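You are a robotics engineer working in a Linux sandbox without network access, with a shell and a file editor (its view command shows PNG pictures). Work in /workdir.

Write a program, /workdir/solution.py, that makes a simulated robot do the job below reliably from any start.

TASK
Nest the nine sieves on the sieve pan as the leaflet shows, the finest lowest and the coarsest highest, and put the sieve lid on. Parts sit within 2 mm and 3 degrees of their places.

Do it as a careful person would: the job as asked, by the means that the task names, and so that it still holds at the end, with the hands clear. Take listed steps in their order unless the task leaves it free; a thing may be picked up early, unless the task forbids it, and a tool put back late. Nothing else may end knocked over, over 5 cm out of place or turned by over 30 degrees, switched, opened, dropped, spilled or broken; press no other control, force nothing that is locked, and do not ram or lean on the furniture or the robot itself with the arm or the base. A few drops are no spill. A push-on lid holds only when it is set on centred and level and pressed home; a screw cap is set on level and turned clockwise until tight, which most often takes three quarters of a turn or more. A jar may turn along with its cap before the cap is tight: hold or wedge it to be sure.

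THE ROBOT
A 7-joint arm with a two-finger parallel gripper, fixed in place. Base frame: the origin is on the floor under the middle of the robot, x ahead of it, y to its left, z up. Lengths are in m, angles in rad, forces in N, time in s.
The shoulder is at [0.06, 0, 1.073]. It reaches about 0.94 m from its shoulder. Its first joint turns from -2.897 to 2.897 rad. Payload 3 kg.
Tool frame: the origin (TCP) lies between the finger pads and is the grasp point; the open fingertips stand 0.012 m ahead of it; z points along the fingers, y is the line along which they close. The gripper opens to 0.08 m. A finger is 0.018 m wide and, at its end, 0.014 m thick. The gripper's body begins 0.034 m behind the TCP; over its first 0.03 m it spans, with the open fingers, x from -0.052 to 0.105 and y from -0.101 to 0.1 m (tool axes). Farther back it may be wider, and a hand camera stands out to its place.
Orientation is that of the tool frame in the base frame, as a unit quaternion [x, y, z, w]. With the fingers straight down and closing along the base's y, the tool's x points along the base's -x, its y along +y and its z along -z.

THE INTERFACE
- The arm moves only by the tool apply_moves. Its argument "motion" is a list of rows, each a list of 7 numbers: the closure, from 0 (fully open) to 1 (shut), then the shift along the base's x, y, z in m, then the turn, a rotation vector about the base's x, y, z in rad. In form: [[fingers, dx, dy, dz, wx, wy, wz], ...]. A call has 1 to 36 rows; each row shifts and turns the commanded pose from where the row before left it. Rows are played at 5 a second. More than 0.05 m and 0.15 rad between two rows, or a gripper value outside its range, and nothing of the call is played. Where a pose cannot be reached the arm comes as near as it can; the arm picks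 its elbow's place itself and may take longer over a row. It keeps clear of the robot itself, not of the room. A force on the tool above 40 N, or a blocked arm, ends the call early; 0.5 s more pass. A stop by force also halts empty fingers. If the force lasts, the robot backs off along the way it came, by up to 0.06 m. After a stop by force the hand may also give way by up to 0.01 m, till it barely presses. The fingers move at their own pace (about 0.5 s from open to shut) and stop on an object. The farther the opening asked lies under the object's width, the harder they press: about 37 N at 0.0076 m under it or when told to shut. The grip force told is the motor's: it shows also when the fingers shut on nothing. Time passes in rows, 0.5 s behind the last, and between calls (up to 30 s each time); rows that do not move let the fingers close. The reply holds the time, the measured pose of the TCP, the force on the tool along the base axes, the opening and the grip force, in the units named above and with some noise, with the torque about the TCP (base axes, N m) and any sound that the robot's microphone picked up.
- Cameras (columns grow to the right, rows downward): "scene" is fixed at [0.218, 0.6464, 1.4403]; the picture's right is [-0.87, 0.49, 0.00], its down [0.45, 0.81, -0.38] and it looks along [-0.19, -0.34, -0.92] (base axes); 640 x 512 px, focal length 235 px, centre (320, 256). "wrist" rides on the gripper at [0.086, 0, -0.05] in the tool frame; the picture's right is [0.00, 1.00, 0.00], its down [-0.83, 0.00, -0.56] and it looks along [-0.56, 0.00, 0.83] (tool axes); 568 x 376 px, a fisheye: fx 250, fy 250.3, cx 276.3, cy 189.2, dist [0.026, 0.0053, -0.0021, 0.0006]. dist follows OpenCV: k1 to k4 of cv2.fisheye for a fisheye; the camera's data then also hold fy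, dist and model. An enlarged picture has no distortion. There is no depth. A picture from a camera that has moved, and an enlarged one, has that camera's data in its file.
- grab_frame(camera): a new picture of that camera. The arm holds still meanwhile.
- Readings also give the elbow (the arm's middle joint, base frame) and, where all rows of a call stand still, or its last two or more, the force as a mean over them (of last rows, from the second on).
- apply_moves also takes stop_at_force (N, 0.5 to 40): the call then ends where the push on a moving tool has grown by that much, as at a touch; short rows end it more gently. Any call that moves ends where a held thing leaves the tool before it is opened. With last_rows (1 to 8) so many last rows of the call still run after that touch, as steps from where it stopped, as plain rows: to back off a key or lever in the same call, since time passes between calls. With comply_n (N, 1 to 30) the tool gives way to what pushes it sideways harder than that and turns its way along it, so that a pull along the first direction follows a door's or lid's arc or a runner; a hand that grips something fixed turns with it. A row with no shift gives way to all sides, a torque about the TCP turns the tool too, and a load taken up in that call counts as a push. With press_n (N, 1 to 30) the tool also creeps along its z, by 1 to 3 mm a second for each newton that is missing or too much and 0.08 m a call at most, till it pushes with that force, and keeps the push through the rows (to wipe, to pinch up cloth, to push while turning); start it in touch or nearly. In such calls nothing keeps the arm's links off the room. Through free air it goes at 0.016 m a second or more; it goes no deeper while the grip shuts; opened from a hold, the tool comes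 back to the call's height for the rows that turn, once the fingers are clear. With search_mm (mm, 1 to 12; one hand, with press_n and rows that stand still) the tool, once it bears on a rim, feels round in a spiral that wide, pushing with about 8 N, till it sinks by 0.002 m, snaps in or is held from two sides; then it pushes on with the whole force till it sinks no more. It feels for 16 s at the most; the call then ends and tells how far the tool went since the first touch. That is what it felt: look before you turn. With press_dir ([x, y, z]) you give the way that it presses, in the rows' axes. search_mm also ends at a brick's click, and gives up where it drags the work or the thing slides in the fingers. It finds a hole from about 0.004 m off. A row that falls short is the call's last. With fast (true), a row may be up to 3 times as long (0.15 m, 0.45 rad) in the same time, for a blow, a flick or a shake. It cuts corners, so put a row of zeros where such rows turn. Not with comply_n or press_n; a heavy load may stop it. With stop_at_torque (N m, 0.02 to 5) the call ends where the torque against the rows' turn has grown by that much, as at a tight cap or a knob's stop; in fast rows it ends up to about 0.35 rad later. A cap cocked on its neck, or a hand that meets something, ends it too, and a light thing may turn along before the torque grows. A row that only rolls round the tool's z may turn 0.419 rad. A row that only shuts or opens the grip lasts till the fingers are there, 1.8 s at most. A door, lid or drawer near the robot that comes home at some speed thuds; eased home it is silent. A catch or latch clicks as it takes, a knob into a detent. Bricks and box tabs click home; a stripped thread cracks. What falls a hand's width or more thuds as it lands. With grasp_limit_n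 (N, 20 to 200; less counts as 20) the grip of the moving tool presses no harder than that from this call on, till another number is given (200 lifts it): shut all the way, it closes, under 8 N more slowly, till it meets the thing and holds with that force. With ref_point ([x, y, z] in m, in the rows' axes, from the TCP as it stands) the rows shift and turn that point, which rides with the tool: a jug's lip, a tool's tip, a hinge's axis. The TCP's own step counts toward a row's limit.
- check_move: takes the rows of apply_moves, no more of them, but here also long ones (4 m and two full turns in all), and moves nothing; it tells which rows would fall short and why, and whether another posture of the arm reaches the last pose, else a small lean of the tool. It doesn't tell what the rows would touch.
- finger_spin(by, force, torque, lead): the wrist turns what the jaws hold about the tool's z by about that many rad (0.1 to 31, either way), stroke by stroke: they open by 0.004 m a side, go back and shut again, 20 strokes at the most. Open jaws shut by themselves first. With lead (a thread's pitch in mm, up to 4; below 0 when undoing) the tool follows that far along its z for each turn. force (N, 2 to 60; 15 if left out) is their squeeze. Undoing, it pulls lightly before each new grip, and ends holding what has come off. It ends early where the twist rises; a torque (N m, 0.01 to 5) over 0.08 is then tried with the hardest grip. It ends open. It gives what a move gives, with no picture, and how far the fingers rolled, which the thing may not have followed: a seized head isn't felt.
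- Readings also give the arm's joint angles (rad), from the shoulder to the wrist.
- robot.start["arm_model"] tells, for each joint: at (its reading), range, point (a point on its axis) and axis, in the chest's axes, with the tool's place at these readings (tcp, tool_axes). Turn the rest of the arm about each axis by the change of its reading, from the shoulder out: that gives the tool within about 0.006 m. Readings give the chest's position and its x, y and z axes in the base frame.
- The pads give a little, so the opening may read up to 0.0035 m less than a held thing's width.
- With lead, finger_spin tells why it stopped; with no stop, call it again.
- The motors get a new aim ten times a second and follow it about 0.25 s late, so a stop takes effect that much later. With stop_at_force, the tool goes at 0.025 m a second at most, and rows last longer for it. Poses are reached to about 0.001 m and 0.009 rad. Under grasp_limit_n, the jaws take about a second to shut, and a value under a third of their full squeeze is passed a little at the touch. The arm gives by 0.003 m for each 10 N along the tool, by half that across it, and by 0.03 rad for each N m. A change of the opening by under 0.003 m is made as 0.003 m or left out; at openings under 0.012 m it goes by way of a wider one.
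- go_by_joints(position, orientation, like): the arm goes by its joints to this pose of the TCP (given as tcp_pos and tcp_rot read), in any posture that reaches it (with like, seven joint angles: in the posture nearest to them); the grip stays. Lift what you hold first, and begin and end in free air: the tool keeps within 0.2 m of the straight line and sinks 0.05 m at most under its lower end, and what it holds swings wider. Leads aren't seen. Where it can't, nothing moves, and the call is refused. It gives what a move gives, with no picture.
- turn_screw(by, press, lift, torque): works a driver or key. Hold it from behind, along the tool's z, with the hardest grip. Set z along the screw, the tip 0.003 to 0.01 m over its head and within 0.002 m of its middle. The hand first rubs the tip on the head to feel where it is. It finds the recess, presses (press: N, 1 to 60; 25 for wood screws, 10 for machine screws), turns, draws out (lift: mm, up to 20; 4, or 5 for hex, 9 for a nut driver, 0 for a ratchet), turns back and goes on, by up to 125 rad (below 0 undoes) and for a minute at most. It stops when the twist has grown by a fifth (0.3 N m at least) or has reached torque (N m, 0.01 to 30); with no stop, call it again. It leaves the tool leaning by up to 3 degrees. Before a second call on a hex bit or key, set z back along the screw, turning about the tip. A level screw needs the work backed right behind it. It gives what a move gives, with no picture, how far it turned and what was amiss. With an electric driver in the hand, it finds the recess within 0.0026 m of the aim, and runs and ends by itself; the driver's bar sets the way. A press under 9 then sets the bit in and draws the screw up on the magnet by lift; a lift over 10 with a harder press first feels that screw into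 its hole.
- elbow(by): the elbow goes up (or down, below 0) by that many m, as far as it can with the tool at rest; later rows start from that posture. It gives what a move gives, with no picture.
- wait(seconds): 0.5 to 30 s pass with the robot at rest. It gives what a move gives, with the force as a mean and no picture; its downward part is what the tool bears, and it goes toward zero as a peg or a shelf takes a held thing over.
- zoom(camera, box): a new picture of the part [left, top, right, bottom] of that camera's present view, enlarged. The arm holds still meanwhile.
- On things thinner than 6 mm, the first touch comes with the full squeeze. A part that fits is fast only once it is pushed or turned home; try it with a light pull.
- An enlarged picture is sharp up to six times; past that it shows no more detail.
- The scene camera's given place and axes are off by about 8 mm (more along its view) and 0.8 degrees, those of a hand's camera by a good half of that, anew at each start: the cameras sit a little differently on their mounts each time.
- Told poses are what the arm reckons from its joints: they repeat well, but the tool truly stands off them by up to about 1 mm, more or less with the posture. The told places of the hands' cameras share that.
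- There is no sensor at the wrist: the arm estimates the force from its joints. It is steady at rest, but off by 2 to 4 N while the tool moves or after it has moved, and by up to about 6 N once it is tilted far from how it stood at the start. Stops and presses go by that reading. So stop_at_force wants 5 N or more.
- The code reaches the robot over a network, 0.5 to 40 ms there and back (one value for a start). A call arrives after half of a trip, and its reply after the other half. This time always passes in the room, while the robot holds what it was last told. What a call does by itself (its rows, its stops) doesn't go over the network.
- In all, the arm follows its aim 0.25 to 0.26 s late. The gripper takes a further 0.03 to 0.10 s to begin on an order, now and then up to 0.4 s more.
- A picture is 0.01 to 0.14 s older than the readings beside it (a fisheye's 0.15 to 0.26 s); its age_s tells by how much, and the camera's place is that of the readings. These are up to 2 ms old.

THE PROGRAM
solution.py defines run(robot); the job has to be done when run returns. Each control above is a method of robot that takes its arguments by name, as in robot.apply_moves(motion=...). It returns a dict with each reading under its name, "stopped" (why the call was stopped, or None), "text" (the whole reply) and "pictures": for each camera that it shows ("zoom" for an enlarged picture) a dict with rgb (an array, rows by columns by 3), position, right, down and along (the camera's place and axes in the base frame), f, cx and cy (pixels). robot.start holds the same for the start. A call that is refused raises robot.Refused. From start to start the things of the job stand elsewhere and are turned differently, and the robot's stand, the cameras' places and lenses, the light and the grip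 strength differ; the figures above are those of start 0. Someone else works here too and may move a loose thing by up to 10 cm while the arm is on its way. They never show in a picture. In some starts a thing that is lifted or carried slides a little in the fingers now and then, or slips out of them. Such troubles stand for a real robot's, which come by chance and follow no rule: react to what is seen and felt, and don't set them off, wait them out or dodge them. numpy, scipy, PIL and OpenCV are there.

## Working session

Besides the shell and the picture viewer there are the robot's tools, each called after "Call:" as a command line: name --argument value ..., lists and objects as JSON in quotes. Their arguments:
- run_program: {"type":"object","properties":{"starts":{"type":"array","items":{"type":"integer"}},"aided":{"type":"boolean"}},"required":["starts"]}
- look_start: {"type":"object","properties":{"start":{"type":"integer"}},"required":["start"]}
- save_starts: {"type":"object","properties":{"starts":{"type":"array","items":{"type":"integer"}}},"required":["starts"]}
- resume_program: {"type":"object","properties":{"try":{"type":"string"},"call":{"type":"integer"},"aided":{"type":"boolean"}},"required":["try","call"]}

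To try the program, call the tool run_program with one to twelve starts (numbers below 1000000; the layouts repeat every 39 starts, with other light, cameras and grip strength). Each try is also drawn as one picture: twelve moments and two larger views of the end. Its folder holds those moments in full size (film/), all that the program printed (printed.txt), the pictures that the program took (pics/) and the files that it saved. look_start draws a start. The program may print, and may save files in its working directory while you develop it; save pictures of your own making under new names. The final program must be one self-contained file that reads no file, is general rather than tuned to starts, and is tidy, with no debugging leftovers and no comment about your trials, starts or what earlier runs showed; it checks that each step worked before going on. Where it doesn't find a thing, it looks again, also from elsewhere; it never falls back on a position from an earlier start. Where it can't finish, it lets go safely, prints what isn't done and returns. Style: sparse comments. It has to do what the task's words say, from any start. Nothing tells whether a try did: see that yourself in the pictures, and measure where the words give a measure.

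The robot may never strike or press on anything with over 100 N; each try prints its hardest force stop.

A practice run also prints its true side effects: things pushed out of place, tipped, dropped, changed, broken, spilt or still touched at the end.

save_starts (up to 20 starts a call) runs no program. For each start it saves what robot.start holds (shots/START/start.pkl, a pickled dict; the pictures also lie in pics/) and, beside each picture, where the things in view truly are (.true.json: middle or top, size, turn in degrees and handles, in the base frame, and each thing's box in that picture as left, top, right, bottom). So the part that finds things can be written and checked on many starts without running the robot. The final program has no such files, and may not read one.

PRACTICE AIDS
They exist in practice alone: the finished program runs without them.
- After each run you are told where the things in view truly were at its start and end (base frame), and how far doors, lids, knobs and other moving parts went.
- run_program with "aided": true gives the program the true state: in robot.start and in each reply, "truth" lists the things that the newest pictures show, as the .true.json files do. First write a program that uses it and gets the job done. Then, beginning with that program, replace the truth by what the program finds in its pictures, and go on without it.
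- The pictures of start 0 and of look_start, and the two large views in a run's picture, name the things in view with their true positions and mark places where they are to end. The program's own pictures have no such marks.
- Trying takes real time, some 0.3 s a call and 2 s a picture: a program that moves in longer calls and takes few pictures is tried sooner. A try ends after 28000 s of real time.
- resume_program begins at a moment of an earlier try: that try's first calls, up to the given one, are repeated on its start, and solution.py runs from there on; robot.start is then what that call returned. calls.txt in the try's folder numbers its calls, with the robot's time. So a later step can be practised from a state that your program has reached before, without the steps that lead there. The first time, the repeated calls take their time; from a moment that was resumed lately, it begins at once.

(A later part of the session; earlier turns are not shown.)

```bash
cd /workdir && cat build.sh && wc -l src/* && cat src/dev_rec.py && cat src/p1_vision.py
```

```text
#!/bin/bash
cd /workdir
if [ "$1" = final ]; then cat src/p1_vision.py src/p1b_sight.py src/p2_arm.py src/p3_room.py src/p4_job.py | grep -v '#DBG' > solution.py
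else cat src/p1_vision.py src/p1b_sight.py src/p2_arm.py src/p3_room.py src/p4_job.py src/dev_rec.py > solution.py; fi
python -m py_compile solution.py && wc -l solution.py
   59 src/dev_rec.py
  307 src/p1_vision.py
  198 src/p1b_sight.py
  145 src/p2_arm.py
   93 src/p3_room.py
  402 src/p4_job.py
 1204 total


import pickle as _pickle, time as _time
np.set_printoptions(precision=2, suppress=True, linewidth=170)


class Recorder:
    def __init__(self, robot):
        self.robot, self.start, self.Refused = robot, robot.start, robot.Refused
        self.file = open("calls.pkl", "wb")
        self.truth = {t["name"]: t for t in robot.start.get("truth") or []}
        self.count = 0
        self.note("start", {}, robot.start)

    def note(self, name, kw, reply):
        r = dict(reply)
        if r.get("pictures"):
            r["pictures"] = {k: {**p, "rgb": cv2.imencode(".png", np.ascontiguousarray(p["rgb"]))[1]} for k, p in r["pictures"].items()}
        _pickle.dump((name, kw, r), self.file)
        self.file.flush()

    def __getattr__(self, name):
        def call(**kw):
            self.count += 1
            try:
                reply = getattr(self.robot, name)(**kw)
            except self.Refused as e:
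                self.note(name, kw, {"refused": str(e)})
                raise
            self.note(name, kw, reply)
            self.truth.update({t["name"]: t for t in reply.get("truth") or []})
            return reply
        return call


_log = None


def log(*a):
    global _log
    _log = _log or open("log.txt", "w")
    print(*a, file=_log, flush=True)


_robot = None


def dev_wrap(robot):
    global _robot
    _robot = robot if hasattr(robot, "replaying") else Recorder(robot)
    return _robot


def dev_truth(part, label):
    t = _robot.truth.get("sieve " + part.name if part.kind != "sieve" else part.name + " sieve")
    if not t:
        return ""
    s = "| true top %.0f tilt %s err %s" % (t["foot_top_z"][1] * 1000, t["tilt"], ((part.top[:2] - t["centre"][:2]) * 1000).round(1))
    return s + (" lab %.1f" % np.degrees(half_turns(label - np.radians(t["yaw"] - 90))) if label is not None else "")
"""Nests nine test sieves on their pan, finest first and labels in line, and puts the lid on."""
import copy

import cv2
import numpy as np
from scipy import ndimage
from scipy.cluster.hierarchy import fclusterdata
from scipy.optimize import least_squares, linear_sum_assignment
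from scipy.spatial import Delaunay, cKDTree
from scipy.spatial.transform import Rotation

MM = 0.001
UP = np.array([0.0, 0.0, 1.0])
CELL = 2 * MM

# Band colours in the leaflet's order, finest mesh first, as shares of the bench's brightness.
BANDS = {
    "black": (0.29, 0.29, 0.29),
    "pink": (0.87, 0.56, 0.67),
    "purple": (0.43, 0.32, 0.56),
    "blue": (0.32, 0.40, 0.64),
    "teal": (0.31, 0.58, 0.59),
    "green": (0.32, 0.52, 0.34),
    "yellow": (0.84, 0.76, 0.28),
    "orange": (0.86, 0.47, 0.28),
    "red": (0.74, 0.31, 0.31),
}
METAL = (0.65, 0.65, 0.65)
ORDER = ["pan", *BANDS, "lid"]

# Outlines of the parts as rings: radius, depth under the top and the outline's distance from the ring
# (mm), the arc that shows, whether it borders on paint, which way its background lies, and its weight.
OUTLINES = {
    "sieve": [
        (39.4, 1.2, 1.2, "front", True, -1, 1.0),
        (39.6, 23.2, 0.0, "near", True, 1, 1.0),
        *[(39.65, depth, 0.0, "sides", True, 1, 1.5) for depth in (13.0, 15.0, 17.0, 19.0, 21.0)],
        (39.4, 1.2, 1.2, "far", False, 1, 0.6),
    ],
    "pan": [(39.4, 1.2, 1.2, "far", False, 1, 1.0), (39.4, 1.2, -1.2, "front", False, -1, 1.0)],
    "lid": [
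        (39.7, 0.0, 0.0, "near", False, -1, 1.0),
        (39.8, 0.6, 0.5, "far", False, 1, 1.0),
        (9.7, -17.7, 1.2, "far", True, 1, 0.7),
        *[(10.9, depth, 0.0, "sides", True, 1, 1.0) for depth in (-10.0, -12.0, -14.0, -16.0)],
    ],
}
HEIGHT = {"sieve": 33 * MM, "pan": 30 * MM, "lid": 10 * MM}
RADIUS = 40.6 * MM
SKIRT = 7 * MM  # how deep a part sinks into the one below
KNOB_HEIGHT = 19 * MM
BENCH_GUESS = 0.74

READABLE = 0.17  # least cosine between a wall's normal and the line of sight

FULL_OPENING = 80 * MM
GRIP_DEPTH = 7 * MM  # of the tool point under a sieve's rim
OPENING = {"sieve": 24 * MM, "lid": 44 * MM}
QUARTERS = np.radians([0, 90, 180, 270])
# Places to survey the bench from: back from its middle and to the side (m), the tool's turn and tilt (rad).
STATIONS = [(0.12, 0.17, -0.75, -0.2), (0.05, 0.0, 0.0, 0.2), (0.12, -0.17, 0.75, -0.2)]
HOVER = 50 * MM
ROOMY, TIGHT = 25 * MM, 7 * MM  # gaps to other things: as good as any, and the least that will do
LEAST_BEND = 0.72  # of the elbow, rad
# Slices of a finger: place along the tool, the middle's distance from the pad's face, radius (mm).
FINGER = [(11, 7, 9), (6, 7, 9.5), (1, 7.5, 10), (-4, 8, 10), (-9, 9, 10.5), (-14, 11, 11), (-19, 14, 12), (-24, 17, 13),
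          (-29, 19, 14)]


def wrap(angle, low=-np.pi):
    return (angle - low) % (2 * np.pi) + low


def heading(angle):
    return np.stack([np.cos(angle), np.sin(angle), np.zeros_like(angle, dtype=float)], -1)


def bearing(vector):
    return np.arctan2(vector[..., 1], vector[..., 0])


def span(vector):
    return np.hypot(vector[..., 0], vector[..., 1])


def turned(rotation_vector):
    return cv2.Rodrigues(np.asarray(rotation_vector, float))[0]


def kind_of(name):
    return "sieve" if name in BANDS else name


class View:
    """A picture with its camera. `mount` is the shared correction of the camera's told place and axes."""

    def __init__(self, picture, mount=None):
        self.picture = picture
        self.mount = np.zeros(6) if mount is None else mount
        self.rgb = np.asarray(picture["rgb"], np.float32)
        self.told_place = np.array(picture["position"], float)
        u, _, v = np.linalg.svd(np.column_stack([picture[k] for k in ("right", "down", "along")]))
        self.told_axes = u @ v
        self.fisheye = picture.get("model") == "fisheye"
        self.focus = np.array([picture["f"], picture.get("fy", picture["f"])])
        self.middle = np.array([picture["cx"], picture["cy"]]) - 0.5
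        self.covers = []

    @property
    def place(self):
        return self.told_place + self.told_axes @ self.mount[:3]

    @property
    def axes(self):
        return self.told_axes @ turned(self.mount[3:])

    def bent(self, angle):
        return angle * np.polyval([*self.picture["dist"][::-1], 1.0], angle * angle)

    def project(self, points):
        local = (points - self.place) @ self.axes
        if self.fisheye:
            off = span(local) + 1e-12
            scale = self.bent(np.arctan2(off, local[..., 2])) / off
        else:
            scale = 1 / np.maximum(local[..., 2], 1e-4)
        return self.middle + self.focus * local[..., :2] * scale[..., None]

    def shows(self, pixels):
        rows, columns = self.rgb.shape[:2]
        inside = (pixels > 1).all(-1) & (pixels < [columns - 2, rows - 2]).all(-1)
        return inside & (span(pixels - self.middle) < 1.08 * self.focus[0]) if self.fisheye else inside

    def sample(self, image, pixels):
        return cv2.remap(image, pixels.astype(np.float32), None, cv2.INTER_LINEAR, borderMode=cv2.BORDER_REPLICATE)

    def pixels_per_metre(self, point):
        ray = point - self.place
        return self.focus[0] / (np.linalg.norm(ray) if self.fisheye else ray @ self.axes[:, 2])


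class Part:
    """A part's pose: the middle of its top (of the lid: of its disc), its lean and the bearing of a label."""

    def __init__(self, name, top, label=None):
        self.name, self.kind = name, kind_of(name)
        self.top, self.lean, self.label = np.array(top, float), np.zeros(2), label

    @property
    def axes(self):
        return turned([*self.lean, 0.0])

    def moved(self, turn, shift):
        part = Part(self.name, turn @ self.top + shift)
        axis = turn @ self.axes[:, 2]
        part.lean = np.cross(UP, axis)[:2] / np.sinc(np.arctan2(span(axis), axis[2]) / np.pi)
        if self.label is not None:
            part.label = bearing(part.axes.T @ turn @ self.axes @ heading(self.label))
        return part

    def hull(self, margin=0.0):
        """Points round the part's top and foot."""
        ring = heading(np.linspace(0, 2 * np.pi, 16, endpoint=False)) * (RADIUS + margin)
        return self.top + np.r_[ring + margin / 2 * UP, ring - (HEIGHT[self.kind] + margin / 2) * UP] @ self.axes.T

    def covers(self):
        """Discs that stand for what the part hides."""
        flange = HEIGHT[self.kind] - SKIRT
        discs = [(1.2 * MM, 41 * MM), (flange / 2, 40.5 * MM), (flange, 41.2 * MM), (HEIGHT[self.kind], 38.5 * MM)]
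        return [(self.top - depth * self.axes[:, 2], radius) for depth, radius in discs]


def paint_weights(name):
    """Colour weights under which the part's paint stands out from metal and bench."""
    if name in ("black", "lid", "pan"):
        return np.full(3, -1 / 3)
    colour = np.array(BANDS[name]) - np.mean(BANDS[name])
    return colour / np.linalg.norm(colour)


class Outline:
    """Points along a part's outline in one view, and the edges found near them."""

    def __init__(self, view, part, covers=(), count=72):
        self.view, self.part = view, part
        towards = view.place - part.top
        angles = (np.arange(count) + 0.5) * 2 * np.pi / count - np.pi
        rows = []
        for radius, depth, offset, arc, painted, background, weight in OUTLINES[part.kind]:
            tangent = np.arccos(min(radius * MM / max(span(towards), MM), 1.0))
            shown = {"near": angles[abs(angles) < tangent], "front": angles[abs(angles) < tangent - 0.3],
                     "far": angles[abs(angles) > tangent], "sides": [-tangent, tangent] if tangent else []}[arc]
            rows += [(bearing(towards) + a, radius * MM, depth * MM, offset * MM, painted, background, weight) for a in shown]
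        self.rows = np.array(rows)
        points, _ = self.model(part.top, part.lean)
        clear = view.shows(view.project(points))
        clear &= (self.rows[:, 2] < 3 * MM) | ~hidden(view, points, [(part.top - 1.2 * MM * UP, 40.8 * MM)])
        self.rows = self.rows[clear & ~hidden(view, points, [*covers, *view.covers])]

    def model(self, top, lean):
        angle, radius, depth, offset = self.rows[:, :4].T[:, :, None]
        axes = turned([*lean, 0.0])
        points = top + (heading(angle[:, 0]) * radius - UP * depth) @ axes.T
        normals = np.cross(heading(angle[:, 0] + np.pi / 2) @ axes.T, self.view.place - points)
        normals /= np.linalg.norm(normals, axis=1, keepdims=True)
        return points + normals * offset, normals * self.rows[:, 5:6]

    def contrast(self, shifts, gap):
        """How well the outline agrees with the picture, from 0 to 1, for each shift of the part."""
        view, painted = self.view, self.rows[:, 4] > 0
        points, normals = self.model(self.part.top, self.part.lean)
        scale = view.pixels_per_metre(self.part.top)
        gap = max(gap, 1 / scale)
        image = cv2.GaussianBlur(view.rgb, (0, 0), 0.5 * gap * scale)
        inner, outer = (view.sample(image, view.project(points + shifts[:, None] + way * gap * normals)) for way in (-1, 1))
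        step = np.where(painted, (inner - outer) @ paint_weights(self.part.name), abs((inner - outer).mean(-1)))
        return step / (abs(step) + 20) @ self.rows[:, 6] / max(self.rows[:, 6].sum(), 1)

    def find_edges(self, reach):
        view, painted = self.view, self.rows[:, 4:5] > 0
        points, normals = self.model(self.part.top, self.part.lean)
        step = 0.5 / view.pixels_per_metre(self.part.top)
        count = int(max(reach / step, 2.5)) + 6
        offsets = np.arange(count, -count - 1, -1) * step
        along = heading(self.rows[:, 0] + np.pi / 2)
        lines = points[:, None] + normals[:, None] * offsets[:, None]
        colours = np.mean([view.sample(view.rgb, view.project(lines + k * 0.6 * MM * along[:, None])) for k in (-1, 0, 1)], 0)
        slope = ndimage.gaussian_filter1d(colours, 1.5, axis=1, order=1)[:, 4:-4]
        slope = np.where(painted, slope @ paint_weights(self.part.name), abs(slope.mean(-1)))
        before, here, after = slope[:, :-2], slope[:, 1:-1], slope[:, 2:]
        # Highlights run beside the edges of bare metal, so there the first edge after the background counts.
        least = np.maximum(here.max(1, keepdims=True) * np.where(painted, 0.99, 0.25), 1.0)
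        peaks = (here >= before) & (here > after) & (here >= least)
        at = np.arange(len(peaks)), peaks.argmax(1)
        fraction = 0.5 * (before[at] - after[at]) / np.minimum(before[at] - 2 * here[at] + after[at], -1e-6)
        found = points + normals * (offsets[5:-5][at[1]] - np.clip(fraction, -1, 1) * step)[:, None]
        self.rays = (found - view.place) @ view.axes
        self.rays /= np.linalg.norm(self.rays, axis=1, keepdims=True)
        self.weights = self.rows[:, 6] * peaks.any(1) * abs(here[at]) / (abs(here[at]) + 2)
        self.tolerance = 0.08 * MM + 0.4 * step

    def errors(self, top, lean):
        """The edges' distances from the outline at that pose, in units of their usual scatter."""
        points, normals = self.model(top, lean)
        sight = points - self.view.place
        seen = self.rays @ self.view.axes.T * np.linalg.norm(sight, axis=1, keepdims=True)
        return ((seen - sight) * normals).sum(1) / self.tolerance

    def support(self):
        agrees = (self.weights > 0) & (abs(self.errors(self.part.top, self.part.lean)) < 2.5)
        return self.rows[agrees, 6].sum() / max(self.rows[:, 6].sum(), 10)


def hidden(view, points, discs):
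    """Which points lie behind any of the level discs (middle, radius)."""
    result = np.zeros(points.shape[:-1], bool)
    for middle, radius in discs:
        share = (middle[2] - points[..., 2]) / (view.place[2] - points[..., 2])
        result |= (share > 0) & (span(points + share[..., None] * (view.place - points) - middle) < radius)
    return result


def grid(reach, step):
    ticks = np.arange(-reach, reach + step / 2, step) if reach else np.zeros(1)
    return np.stack(np.meshgrid(ticks, ticks, [0.0]), -1).reshape(-1, 3)


def align(view, part, reach, rise=0.0, covers=()):
    """Shifts the part to where its outline suits the view best; `rise` is the range along the line of sight."""
    while True:
        step = max(reach / 6, 0.4 * MM)
        sight = view.place - part.top
        lifts = np.linspace(-rise, rise, 7 if rise else 1)[:, None] * sight / sight[2]
        shifts = (grid(reach, step) + lifts[:, None]).reshape(-1, 3)
        outline = Outline(view, part, covers, 48)
        if len(outline.rows) < 15:
            return 0.0
        score = outline.contrast(shifts, 0.7 * step)
        part.top = part.top + shifts[score.argmax()]
        if step <= 0.4 * MM:
            return score.max()
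        reach, rise = 1.6 * step, rise * 0.6


def robust(errors, weights):
    return np.sign(errors) * np.sqrt(np.log1p(errors * errors)) * weights


def fit(views, part, height_spread, lean_spread=1e-4, covers=()):
    """Fits the part's pose to the edges in the views and returns the share of its outline that agrees."""
    expected = np.r_[part.top[2], part.lean]
    for reach in (1.2 * MM, 0.8 * MM, 0.5 * MM):
        outlines = [Outline(view, part, covers) for view in views]
        if not any(len(o.rows) for o in outlines):
            return 0.0
        outlines = [o for o in outlines if len(o.rows)]
        for o in outlines:
            o.find_edges(reach)

        def errors(change):
            top, lean = part.top + change[:3] * MM, part.lean + change[3:] / 40
            drift = (np.r_[top[2], lean] - expected) / [height_spread, lean_spread, lean_spread]
            return np.concatenate([drift, 0.05 * change, *[robust(o.errors(top, lean), o.weights) for o in outlines]])

        change = least_squares(errors, np.zeros(5), xtol=1e-3, max_nfev=25).x
        part.top, part.lean = part.top + change[:3] * MM, part.lean + change[3:] / 40
    return np.mean([o.support() for o in outlines])
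```

```bash
cd /workdir && cat src/p1b_sight.py
```

```text
def from_above(view, middle, reach, height):
    """The picture as a map of the level plane at that height: colours, which cells show, and their places."""
    places = grid(reach, CELL).reshape(2 * round(reach / CELL) + 1, -1, 3) + [middle[0], middle[1], height]
    pixels = view.project(places)
    shown = view.shows(pixels) & ((places - view.place) @ view.axes[:, 2] > 0)
    coarse = hidden(view, places[::4, ::4], view.covers).astype(np.uint8)
    shown &= cv2.resize(coarse, shown.shape[::-1], interpolation=cv2.INTER_NEAREST) == 0
    return view.sample(view.rgb, pixels), shown, places


def rim_scores(view, middle, reach, height):
    """A map of how much each place looks like the middle of a level circle of the parts' size."""
    colours, shown, places = from_above(view, middle, reach, height)
    colours = cv2.GaussianBlur(colours, (0, 0), 0.7)
    slope = (cv2.Sobel(colours, -1, 1, 0) + 1j * cv2.Sobel(colours, -1, 0, 1)) / 8
    way = ndimage.gaussian_filter((slope * slope).mean(2), 0.6)
    way *= shown / (ndimage.gaussian_filter((abs(slope) ** 2).mean(2), 0.6) + 9)
    around = grid(24 * CELL, CELL).reshape(49, 49, 3)
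    ring = np.exp(-0.5 * ((span(around) - 39.5 * MM) / (1.3 * MM)) ** 2)
    ring = ring / ring.sum() * np.exp(2j * bearing(around))
    return sum(cv2.filter2D(side(way).astype(np.float32), -1, side(ring).astype(np.float32)) for side in (np.real, np.imag)), places


def find_rims(views, middle, reach, heights, least):
    """Middles of the circles that the views show at any of the heights, the clearest first."""
    layers = [[rim_scores(view, middle, reach, height) for view in views] for height in heights]
    scores = np.array([np.mean([score for score, _ in layer], 0) for layer in layers])
    best = scores.max(0)
    peaks = (scores == cv2.dilate(best, np.ones((45, 45), np.uint8))) & (scores > least)
    return np.array([layer[0][1] for layer in layers])[peaks][np.argsort(-scores[peaks])]


def at_height(view, point, height):
    """The point on the same line of sight at that height."""
    return view.place + (point - view.place) * (height - view.place[2]) / (point[2] - view.place[2])


def recognise(view, point, bench):
    """The lid or the open rim that an enlarged view shows round that point, if any."""
    parts = [Part(name, at_height(view, point, bench + HEIGHT[name])) for name in ("pan", "lid")]
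    rim, lid = (align(view, part, 7 * MM, 15 * MM) for part in parts)
    if len(Outline(view, parts[0]).rows) < 45 or max(rim, lid) < 0.55:
        return None
    return parts[int(lid > 0.6)]


def calibrate(mount, sightings, bench, bench_spread):
    """Corrects the camera's mount from (view, part) pairs of parts on the bench, and returns the bench's height."""
    views, parts = zip(*sightings)
    _, first, owners = np.unique([part.name for part in parts], return_index=True, return_inverse=True)
    told_places, told_axes = np.array([v.told_place for v in views]), np.array([v.told_axes for v in views])
    stations = fclusterdata(told_places, 5 * MM, "distance") - 1
    seen = np.array([(part.top - view.place) @ view.axes for view, part in sightings])
    distances = np.linalg.norm(seen, axis=1, keepdims=True)
    rays = seen / distances
    along = (0.3 * MM + 0.004 * distances) * [[1 if part.kind == "sieve" else 4] for part in parts]
    tops = np.array([[*parts[i].top[:2], bench + HEIGHT[parts[i].kind]] for i in first])[owners]
    guess = np.r_[mount / MM, np.zeros(1 + 2 * len(first) + 6 * (stations.max() + 1))]

    def errors(x):
        shifts, slips = x[7:7 + 2 * len(first)].reshape(-1, 2), x[7 + 2 * len(first):].reshape(-1, 6)
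        sight = tops + np.c_[shifts[owners], np.full(len(parts), x[6])] * MM - told_places
        sight = sight + slips[stations, :3] * MM + np.cross(slips[stations, 3:] * MM, sight)
        miss = (np.einsum("ni,nij->nj", sight, told_axes) - x[:3] * MM) @ turned(x[3:6] * MM) - seen
        depth = (miss * rays).sum(1, keepdims=True)
        miss = np.c_[(miss - depth * rays) / (0.3 * MM), depth / along]
        return np.r_[robust(miss.ravel(), 1.4), (slips / [1, 1, 1, 2, 2, 2]).ravel(), x[:3] / 7, x[3:6] / 10, x[6] * MM / bench_spread]

    x = least_squares(errors, guess, xtol=1e-4).x
    mount[:] = x[:6] * MM
    return bench + x[6] * MM


def tall_points(views, middle, bench):
    """Points of things that stand higher than the sieves, by the parallax between views from one height."""
    maps = [from_above(view, middle, 0.9, bench + 0.1) for view in views]
    smooth = [cv2.GaussianBlur(colours, (0, 0), 0.7) for colours, _, _ in maps]
    details = [colours - cv2.GaussianBlur(colours, (0, 0), 4) for colours in smooth]
    parallaxes, costs = np.arange(-0.74, 1.8, 0.02), []
    for parallax in parallaxes:
        cost = 0
        for view, detail in zip(views[1:], details[1:]):
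            x, y, _ = (view.place - views[0].place) * parallax / CELL
            moved = cv2.warpAffine(detail, np.float32([[1, 0, x], [0, 1, y]]), detail.shape[:2])
            cost = cost + cv2.transform(cv2.absdiff(moved, details[0]), np.ones((1, 3)))
        costs.append(cv2.convertScaleAbs(cv2.blur(cost, (7, 7)), alpha=2))
    best, least, rival = np.argmin(costs, 0), np.min(costs, 0), np.full(cost.shape, 255)
    for index, cost in enumerate(costs):
        rival = np.where(abs(best - index) > 4, np.minimum(rival, cost), rival)
    share = parallaxes[best] / (1 + parallaxes[best])
    points = maps[0][2] + (views[0].place - maps[0][2]) * share[..., None]
    sure = (rival > 1.35 * least + 12) & (points[..., 2] > bench + 0.05) & ndimage.binary_erosion(maps[0][1], iterations=4)
    patches, _ = ndimage.label(sure)
    return points[sure & (np.bincount(patches.ravel())[patches] >= 25)]


def unroll(view, part, depths, covers=()):
    """The side of the part that faces the camera: bearings a degree apart, colours, and which columns show."""
    towards = view.place - part.top
    angles = np.radians(np.round(np.degrees(bearing(towards))) + np.arange(-80, 81))
    outwards = heading(angles) @ part.axes.T
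    points = part.top + 39.8 * MM * outwards - np.reshape(depths, (-1, 1, 1)) * MM * part.axes[:, 2]
    pixels, sight = view.project(points), view.place - points[-1]
    facing = (sight * outwards).sum(1) / np.linalg.norm(sight, axis=1)
    shown = (view.shows(pixels) & ~hidden(view, points, [*covers, *view.covers])).all(0)
    return angles, view.sample(view.rgb, pixels), facing * shown


def side_colour(view, part):
    """The colour of the part's side as a share of the bench's, and how well the view shows it."""
    _, colours, facing = unroll(view, part, [7, 9, 11, 13, 15, 17, 19])
    around = part.top - HEIGHT["sieve"] * UP + heading(np.linspace(0, 2 * np.pi, 90)) * [[[0.055]], [[0.065]]]
    pixels = view.project(around)
    bench = view.sample(view.rgb, pixels)[view.shows(pixels) & ~hidden(view, around, [*part.covers(), *view.covers])]
    if (facing > 0.1).sum() < 40 or len(bench) < 10:
        return np.zeros(3), 0.0
    bench = bench[bench.sum(1) >= np.median(bench.sum(1))].mean(0)
    side = colours[:, facing > max(0.1, 0.4 * facing.max())].reshape(-1, 3) / bench
    return np.median(side[side.min(1) <= np.median(side.min(1))], 0), facing.max()


def colour_mismatch(colour, name):
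    expected = np.array(BANDS.get(name, METAL))
    tint, expected_tint = (np.log(c + 0.1) - np.log(c + 0.1).mean() for c in (colour, expected))
    strength = np.clip(tint @ expected_tint / max(expected_tint @ expected_tint, 1e-6), 0.6, 1.6)
    return np.hypot(np.linalg.norm(tint - strength * expected_tint), 0.3 * np.log((colour.mean() + 0.1) / (expected.mean() + 0.1)))


def read_label(view, part, covers=()):
    """The bearing of a label on the part's side and how well the view shows it, or (None, 0)."""
    angles, colours, facing = unroll(view, part, [6, 20.3, *np.arange(9, 17.5, 0.5)], covers)
    white, readable = colours.min(2), facing > READABLE
    if part.kind == "pan":
        # The pan's label hardly differs from the metal, so there its lettering counts.
        ground = np.minimum(white[0], white[1])
        mark, half = 1 - np.sort(white[2:], 0)[2] / np.maximum(ground, 1), 19.5
        mark = ndimage.grey_closing(mark, 11)
    else:
        inside = np.sort(white[2:], 0)[-3]
        mark, half = 1 - np.minimum(white[0], white[1]) / np.maximum(inside, 1), 21.0
    runs, _ = ndimage.label(readable & (mark > 0.14))
    sizes = np.bincount(runs[runs > 0], minlength=2)
    run = np.flatnonzero(runs == max(sizes.argmax(), 1))
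    if len(run) < 9 or np.median(mark[run]) < 0.2:
        return None, 0.0
    level = np.median(mark[run]) / 2
    strong = run[mark[run] > level]
    ends = []
    for end, way in ((strong[0], -1), (strong[-1], 1)):
        while 2 < end < len(mark) - 3 and readable[end + way] and mark[end + way] > level:
            end += way
        if 2 < end < len(mark) - 3 and readable[end + 2 * way]:
            edge = end + way * (mark[end] - level) / (mark[end] - mark[end + way])
            ends.append((edge - way * half, facing[end]))
    if not ends or len(strong) > 2 * half + 5 or abs(ends[0][0] - ends[-1][0]) > 5:
        return None, 0.0
    middles, weights = np.transpose(ends)
    return angles[0] + np.radians(np.average(middles, weights=weights**2)), weights.sum() / 2


def name_sightings(sightings, names):
    """Tells by their colours which of the named parts the sighted rims are, and fits each in its view."""
    if len(sightings) < 2:
        return []
    owners = fclusterdata([part.top[:2] for _, part in sightings], 0.04, "distance", method="average")
    groups = [[sighting for sighting, owner in zip(sightings, owners) if owner == index] for index in set(owners)]
    costs = np.ones((len(groups), len(names)))
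    for cost, group in zip(costs, groups):
        lids = sum(part.kind == "lid" for _, part in group)
        colours, weights = zip(*[side_colour(view, part) for view, part in group])
        for column, name in enumerate(names):
            if name == "lid" and 2 * lids >= len(group):
                cost[column] = 0.1 / lids
            elif name != "lid" and 2 * lids < len(group) and any(weights):
                cost[column] = colour_mismatch(np.average(colours, 0, np.square(weights)), name) + 0.06 / len(group)
    named = []
    for row, column in zip(*linear_sum_assignment(np.minimum(costs, 0.3))):
        for view, rim in groups[row] if costs[row, column] < 0.3 else []:
            part = Part(names[column], rim.top)
            align(view, part, 3 * MM, 12 * MM)
            if fit([view], part, 15 * MM) > 0.5:
                named.append((view, part))
    return named


def merge_sightings(named, bench):
    """The parts that stand on the bench, by name."""
    parts = {}
    for name in {part.name for _, part in named}:
        height = bench + HEIGHT[kind_of(name)]
        group = [(view, part) for view, part in named if part.name == name and abs(part.top[2] - height) < 15 * MM]
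        if group:
            parts[name] = Part(name, np.median([at_height(view, part.top, height) for view, part in group], 0))
            label, quality = max((read_label(view, part) for view, part in group), key=lambda reading: reading[1])
            parts[name].label = label if name != "lid" and quality > 0.15 else None
    return parts
```

```bash
cd /workdir && cat src/p2_arm.py src/p3_room.py
```

```text
class Trouble(Exception):
    """A step did not work as planned."""


def tool_axes(yaw, tilt=0.0):
    """Fingers down and the camera looking towards `yaw`; a positive tilt swings the fingers that way too."""
    return turned(yaw * UP) @ turned([0.0, -tilt, 0.0]) @ np.diag([-1.0, 1.0, -1.0])


def yaw_of(axes):
    return bearing(axes[..., 1]) - np.pi / 2


def turn_between(axes, other):
    return Rotation.from_matrix(other @ np.swapaxes(axes, -1, -2)).as_rotvec()


class Arm:
    def __init__(self, robot):
        self.robot, self.reading = robot, robot.start
        self.model = {key: np.array(value) for key, value in robot.start["arm_model"].items()}
        self.chest = np.array(robot.start["chest position"])
        self.shoulder = self.chest + self.model["point"][1]
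        self.opening = FULL_OPENING
        self.settled = True

    @property
    def position(self):
        return np.array(self.reading["tcp_pos"])

    @property
    def axes(self):
        return Rotation.from_quat(self.reading["tcp_rot"]).as_matrix()

    @property
    def joints(self):
        return np.array(self.reading["joint angles"])

    def forward(self, joints):
        """The tool's places and axes, and the joints' places and axes, for rows of joint angles."""
        model, count = self.model, len(joints)
        turn, shift = np.tile(np.eye(3), (count, 1, 1)), np.tile(self.chest, (count, 1))
        places, ways = [], []
        for point, axis, angles in zip(model["point"], model["axis"], (joints - model["at"]).T):
            places.append(turn @ point + shift)
            ways.append(turn @ axis)
            turn = turn @ Rotation.from_rotvec(angles[:, None] * axis).as_matrix()
            shift = places[-1] - turn @ point
        return turn @ model["tcp"] + shift, turn @ model["tool_axes"].T, np.stack(places, 1), np.stack(ways, 1)

    def postures(self, positions, axes):
        """Elbow-up joint angles for the tool poses, and which of the poses are well within reach."""
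        positions, axes = np.reshape(positions, (-1, 3)), np.reshape(axes, (-1, 3, 3))
        low, high = self.model["range"].T
        joints = np.tile([0.0, 0.4, 0.0, 1.9, 0.0, 0.8, 0.0], (len(positions), 1))
        joints[:, 0] = bearing(positions - self.shoulder)
        joints[:, 6] = wrap(joints[:, 0] - yaw_of(axes), (low[6] + high[6]) / 2 - np.pi)
        for _ in range(16):
            tool, frames, places, ways = self.forward(joints)
            miss = np.c_[positions - tool, 0.3 * turn_between(frames, axes)]
            slopes = np.concatenate([np.cross(ways, tool[:, None] - places), 0.3 * ways], 2)
            slopes[:, 2] = 0
            steps = np.linalg.solve(slopes @ slopes.swapaxes(1, 2) + 1e-4 * np.eye(7), slopes @ miss[..., None])
            joints += np.clip(steps[..., 0], -0.4, 0.4)
        within = ((joints > low + 0.12) & (joints < high - 0.12)).all(1) & (joints[:, 3] > LEAST_BEND)
        return joints, within & (np.linalg.norm(miss, axis=1) < 0.5 * MM)

    def call(self, control, **arguments):
        try:
            self.reading = getattr(self.robot, control)(**arguments)
        except self.robot.Refused as refusal:
            raise Trouble(f"{control} was refused: {refusal}") from None
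        self.settled = control == "wait"
        return self.reading["stopped"]

    def settle(self):
        if not self.settled:
            self.call("wait", seconds=0.5)

    def swing(self, joints):
        """Goes to that posture by the joints."""
        position, axes = (x[0] for x in self.forward(joints[None])[:2])
        stop = self.call("go_by_joints", position=position.tolist(), like=joints.tolist(),
                         orientation=Rotation.from_matrix(axes).as_quat().tolist())
        if stop:
            raise Trouble(f"the arm stopped on its way: {stop}")

    def glide(self, position, axes=None, step=0.02, **limits):
        """Goes to that pose in a straight line and returns why it stopped early, if it did."""
        way = np.r_[position - self.position, np.zeros(3) if axes is None else turn_between(self.axes, axes)]
        count = int(np.clip(np.ceil(max(np.linalg.norm(way[:3]) / step, np.linalg.norm(way[3:]) / 0.1)), 1, 36))
        return self.call("apply_moves", motion=[[self.closure, *(way / count).tolist()]] * count, **limits)

    @property
    def closure(self):
        return 1 - self.opening / FULL_OPENING

    def set_fingers(self, opening):
        self.opening = opening
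        self.call("apply_moves", motion=[[self.closure, *[0.0] * 6]] * 2)


class Camera:
    """The wrist camera."""

    def __init__(self, arm):
        self.arm, self.mount = arm, np.zeros(6)
        self.first = View(arm.robot.start["pictures"]["wrist"])
        self.offset = (self.first.told_place - arm.position) @ arm.axes
        self.turn = arm.axes.T @ self.first.told_axes

    def expected(self, position, axes):
        """The view that the camera would have at that pose of the tool, without a new picture."""
        view = copy.copy(self.first)
        view.mount, view.told_place, view.told_axes = self.mount, position + axes @ self.offset, axes @ self.turn
        view.covers = hand_covers(position, axes, self.arm.reading["gripper_width"])
        return view

    def take(self, points=None):
        """A picture from where the arm stands, enlarged round the points if any are given."""
        arm = self.arm
        arm.settle()
        expected = self.expected(arm.position, arm.axes)
        if points is None:
            picture = arm.robot.grab_frame(camera="wrist")["pictures"]["wrist"]
        else:
            pixels = expected.project(points)
            middle, half = (pixels.min(0) + pixels.max(0)) / 2, max(np.ptp(pixels, axis=0).max() / 2, 30)
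            box = np.clip([middle - half, middle + half], 0, expected.rgb.shape[1::-1])
            if np.ptp(box, axis=0).min() < 20:
                raise Trouble("the camera does not face the part")
            picture = arm.robot.zoom(camera="wrist", box=box.astype(int).ravel().tolist())["pictures"]["zoom"]
        view = View(picture, self.mount)
        view.covers = expected.covers
        return view


def hand_covers(position, axes, opening):
    """Discs that stand for what the fingers and the gripper's body hide from the camera."""
    discs = [((0, y, -34), 35) for y in range(-90, 91, 15)]
    for z, outwards, radius in FINGER:
        discs += [((0, side * (opening / MM / 2 + outwards), z), radius + 3) for side in (-1, 1)]
    return [(position + axes @ middle * MM, radius * MM) for middle, radius in discs]


def hand_points():
    """Points on the outside of the gripper's body, the camera and the wrist, in the tool frame."""
    points = [90 * heading(np.linspace(0, 2 * np.pi, 24, endpoint=False)) - 125 * UP]
    for back, front, half_width in ((-32, 32, 102), (-52, 115, 26)):
        for z, spacing in ((-34, 16), (-90, 50)):
            xs, ys = (np.linspace(a, b, round((b - a) / spacing) + 1) for a, b in ((back, front), (-half_width, half_width)))
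            points.append(np.stack(np.meshgrid(xs, ys, [z]), -1).reshape(-1, 3))
    return np.vstack(points) * MM


def gap_to_columns(points, columns):
    """Distances from the points to the nearest upright cylinder of the parts' radius, given by its top."""
    apart = points[..., None, :] - np.reshape([*columns, [9.0, 9.0, 0.0]], (-1, 3))
    return np.hypot(np.maximum(span(apart) - RADIUS, 0), np.maximum(apart[..., 2], 0)).min(-1)


class Room:
    """What stands where, and how near the arm comes to it."""

    def __init__(self, arm):
        self.arm, self.hand = arm, hand_points()
        self.bench = BENCH_GUESS
        self.stack, self.loose = [], {}
        self.fixtures = cKDTree([[9.0, 9.0, 0.0]])

    def set_fixtures(self, points):
        """Takes the points that belong to no part as the tops of things that reach down to the bench."""
        for part in [*self.stack, *self.loose.values()]:
            points = points[(span(points - part.top) > RADIUS + 12 * MM) | (points[:, 2] > part.top[2] + 0.045)]
        cells = np.unique(np.round(points[span(points - self.arm.shoulder) > 0.25] / (8 * MM)), axis=0) * 8 * MM
        if len(cells):
            cells = cells[cKDTree(cells).query_ball_point(cells, 0.03, return_length=True) >= 12]
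        columns = [cells[cells[:, 2] - drop > self.bench] - drop * UP for drop in np.arange(0, 0.5, 8 * MM)]
        self.fixtures = cKDTree(np.unique(np.round(np.vstack([*columns, [[9.0, 9.0, 0.0]]]), 4), axis=0))

    def columns(self, but=None):
        parts = [*self.stack[-1:], *self.loose.values()]
        return [part.top + (part.kind == "lid") * KNOB_HEIGHT * UP for part in parts if part.name != but]

    def gap(self, points, columns, reach=ROOMY):
        near = self.fixtures.query(points, distance_upper_bound=reach)[0]
        return np.minimum(near, gap_to_columns(points, columns))

    def clearance(self, joints, opening, columns, finger_columns=None, load=None):
        """For each posture, the least gap between the arm, with any load, and the things round it."""
        tool, axes, places, ways = self.arm.forward(joints)

        def in_room(points):
            return tool[:, None] + points @ axes.swapaxes(1, 2)

        hand = in_room(self.hand if load is None else np.r_[self.hand, load])
        gaps = [self.gap(hand, columns), hand[..., 2] - self.bench]
        fingers = in_room(np.array([[0, side * (opening + 2 * out * MM) / 2, z * MM] for z, out, _ in FINGER for side in (-1, 1)]))
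        thickness = np.repeat([radius - 6 for *_, radius in FINGER], 2) * MM
        gaps.append(self.gap(fingers, columns if finger_columns is None else finger_columns, 2 * ROOMY) - thickness)
        elbow, wrist, across = places[:, 3], places[:, 5], ways[:, 5]
        links = [tool - 0.2 * axes[..., 2], wrist + 0.05 * across, wrist - 0.05 * across]
        links = np.stack(links + [wrist + share * (elbow - wrist) for share in np.linspace(0, 1, 8)], 1)
        gaps.append(self.gap(links, columns, ROOMY + 0.07) - 0.07)
        return np.minimum(np.concatenate(gaps, 1).min(1), ROOMY)

    def route(self, goal, load=None, but=None):
        """The postures to pass on the way to the goal: the lowest way that is clear."""
        arm = self.arm
        ends = np.array([arm.joints, goal])
        places, axes, _, _ = arm.forward(ends)
        ways = [[goal]]
        for height in np.arange(places[:, 2].min() + 0.03, self.bench + 0.5, 0.03):
            over = [self.posture_over(place, yaw, height) for place, yaw in zip(places, yaw_of(axes))]
            needed = [via for via, place in zip(over, places) if height > place[2] + 0.01]
            ways += [[via, goal] for via in needed] + [[*needed, goal]] * (len(needed) == 2)
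        opening, columns = arm.reading["gripper_width"], self.columns(but)
        wanted = min(20 * MM, *self.clearance(ends, opening, columns, load=load)) - 3 * MM
        best = -1.0, None
        for way in ways:
            stops = [arm.joints, *way]
            path = np.vstack([np.linspace(a, b, int(abs(b - a).max() / 0.04) + 3) for a, b in zip(stops, stops[1:])])
            gaps = self.clearance(path, opening, columns, load=load)
            away = np.minimum(*(abs(path - end).max(1) for end in ends)) > 0.15
            if gaps.min() >= wanted and (gaps[away] >= 17 * MM).all():
                return way
            best = max(best, (gaps.min(), way), key=lambda entry: entry[0])
        if best[0] < min(wanted, TIGHT / 2):
            raise Trouble("there is no clear way for the arm")
        return best[1]

    def posture_over(self, place, yaw, height):
        """A posture at that height over the place, or as near to it as the arm reaches."""
        back = np.arange(0, 0.3, 0.02)[:, None] * heading(bearing(self.arm.shoulder - place))
        joints, reached = self.arm.postures([*place[:2], height] + back, [tool_axes(yaw)] * len(back))
        return joints[reached.argmax()]
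```

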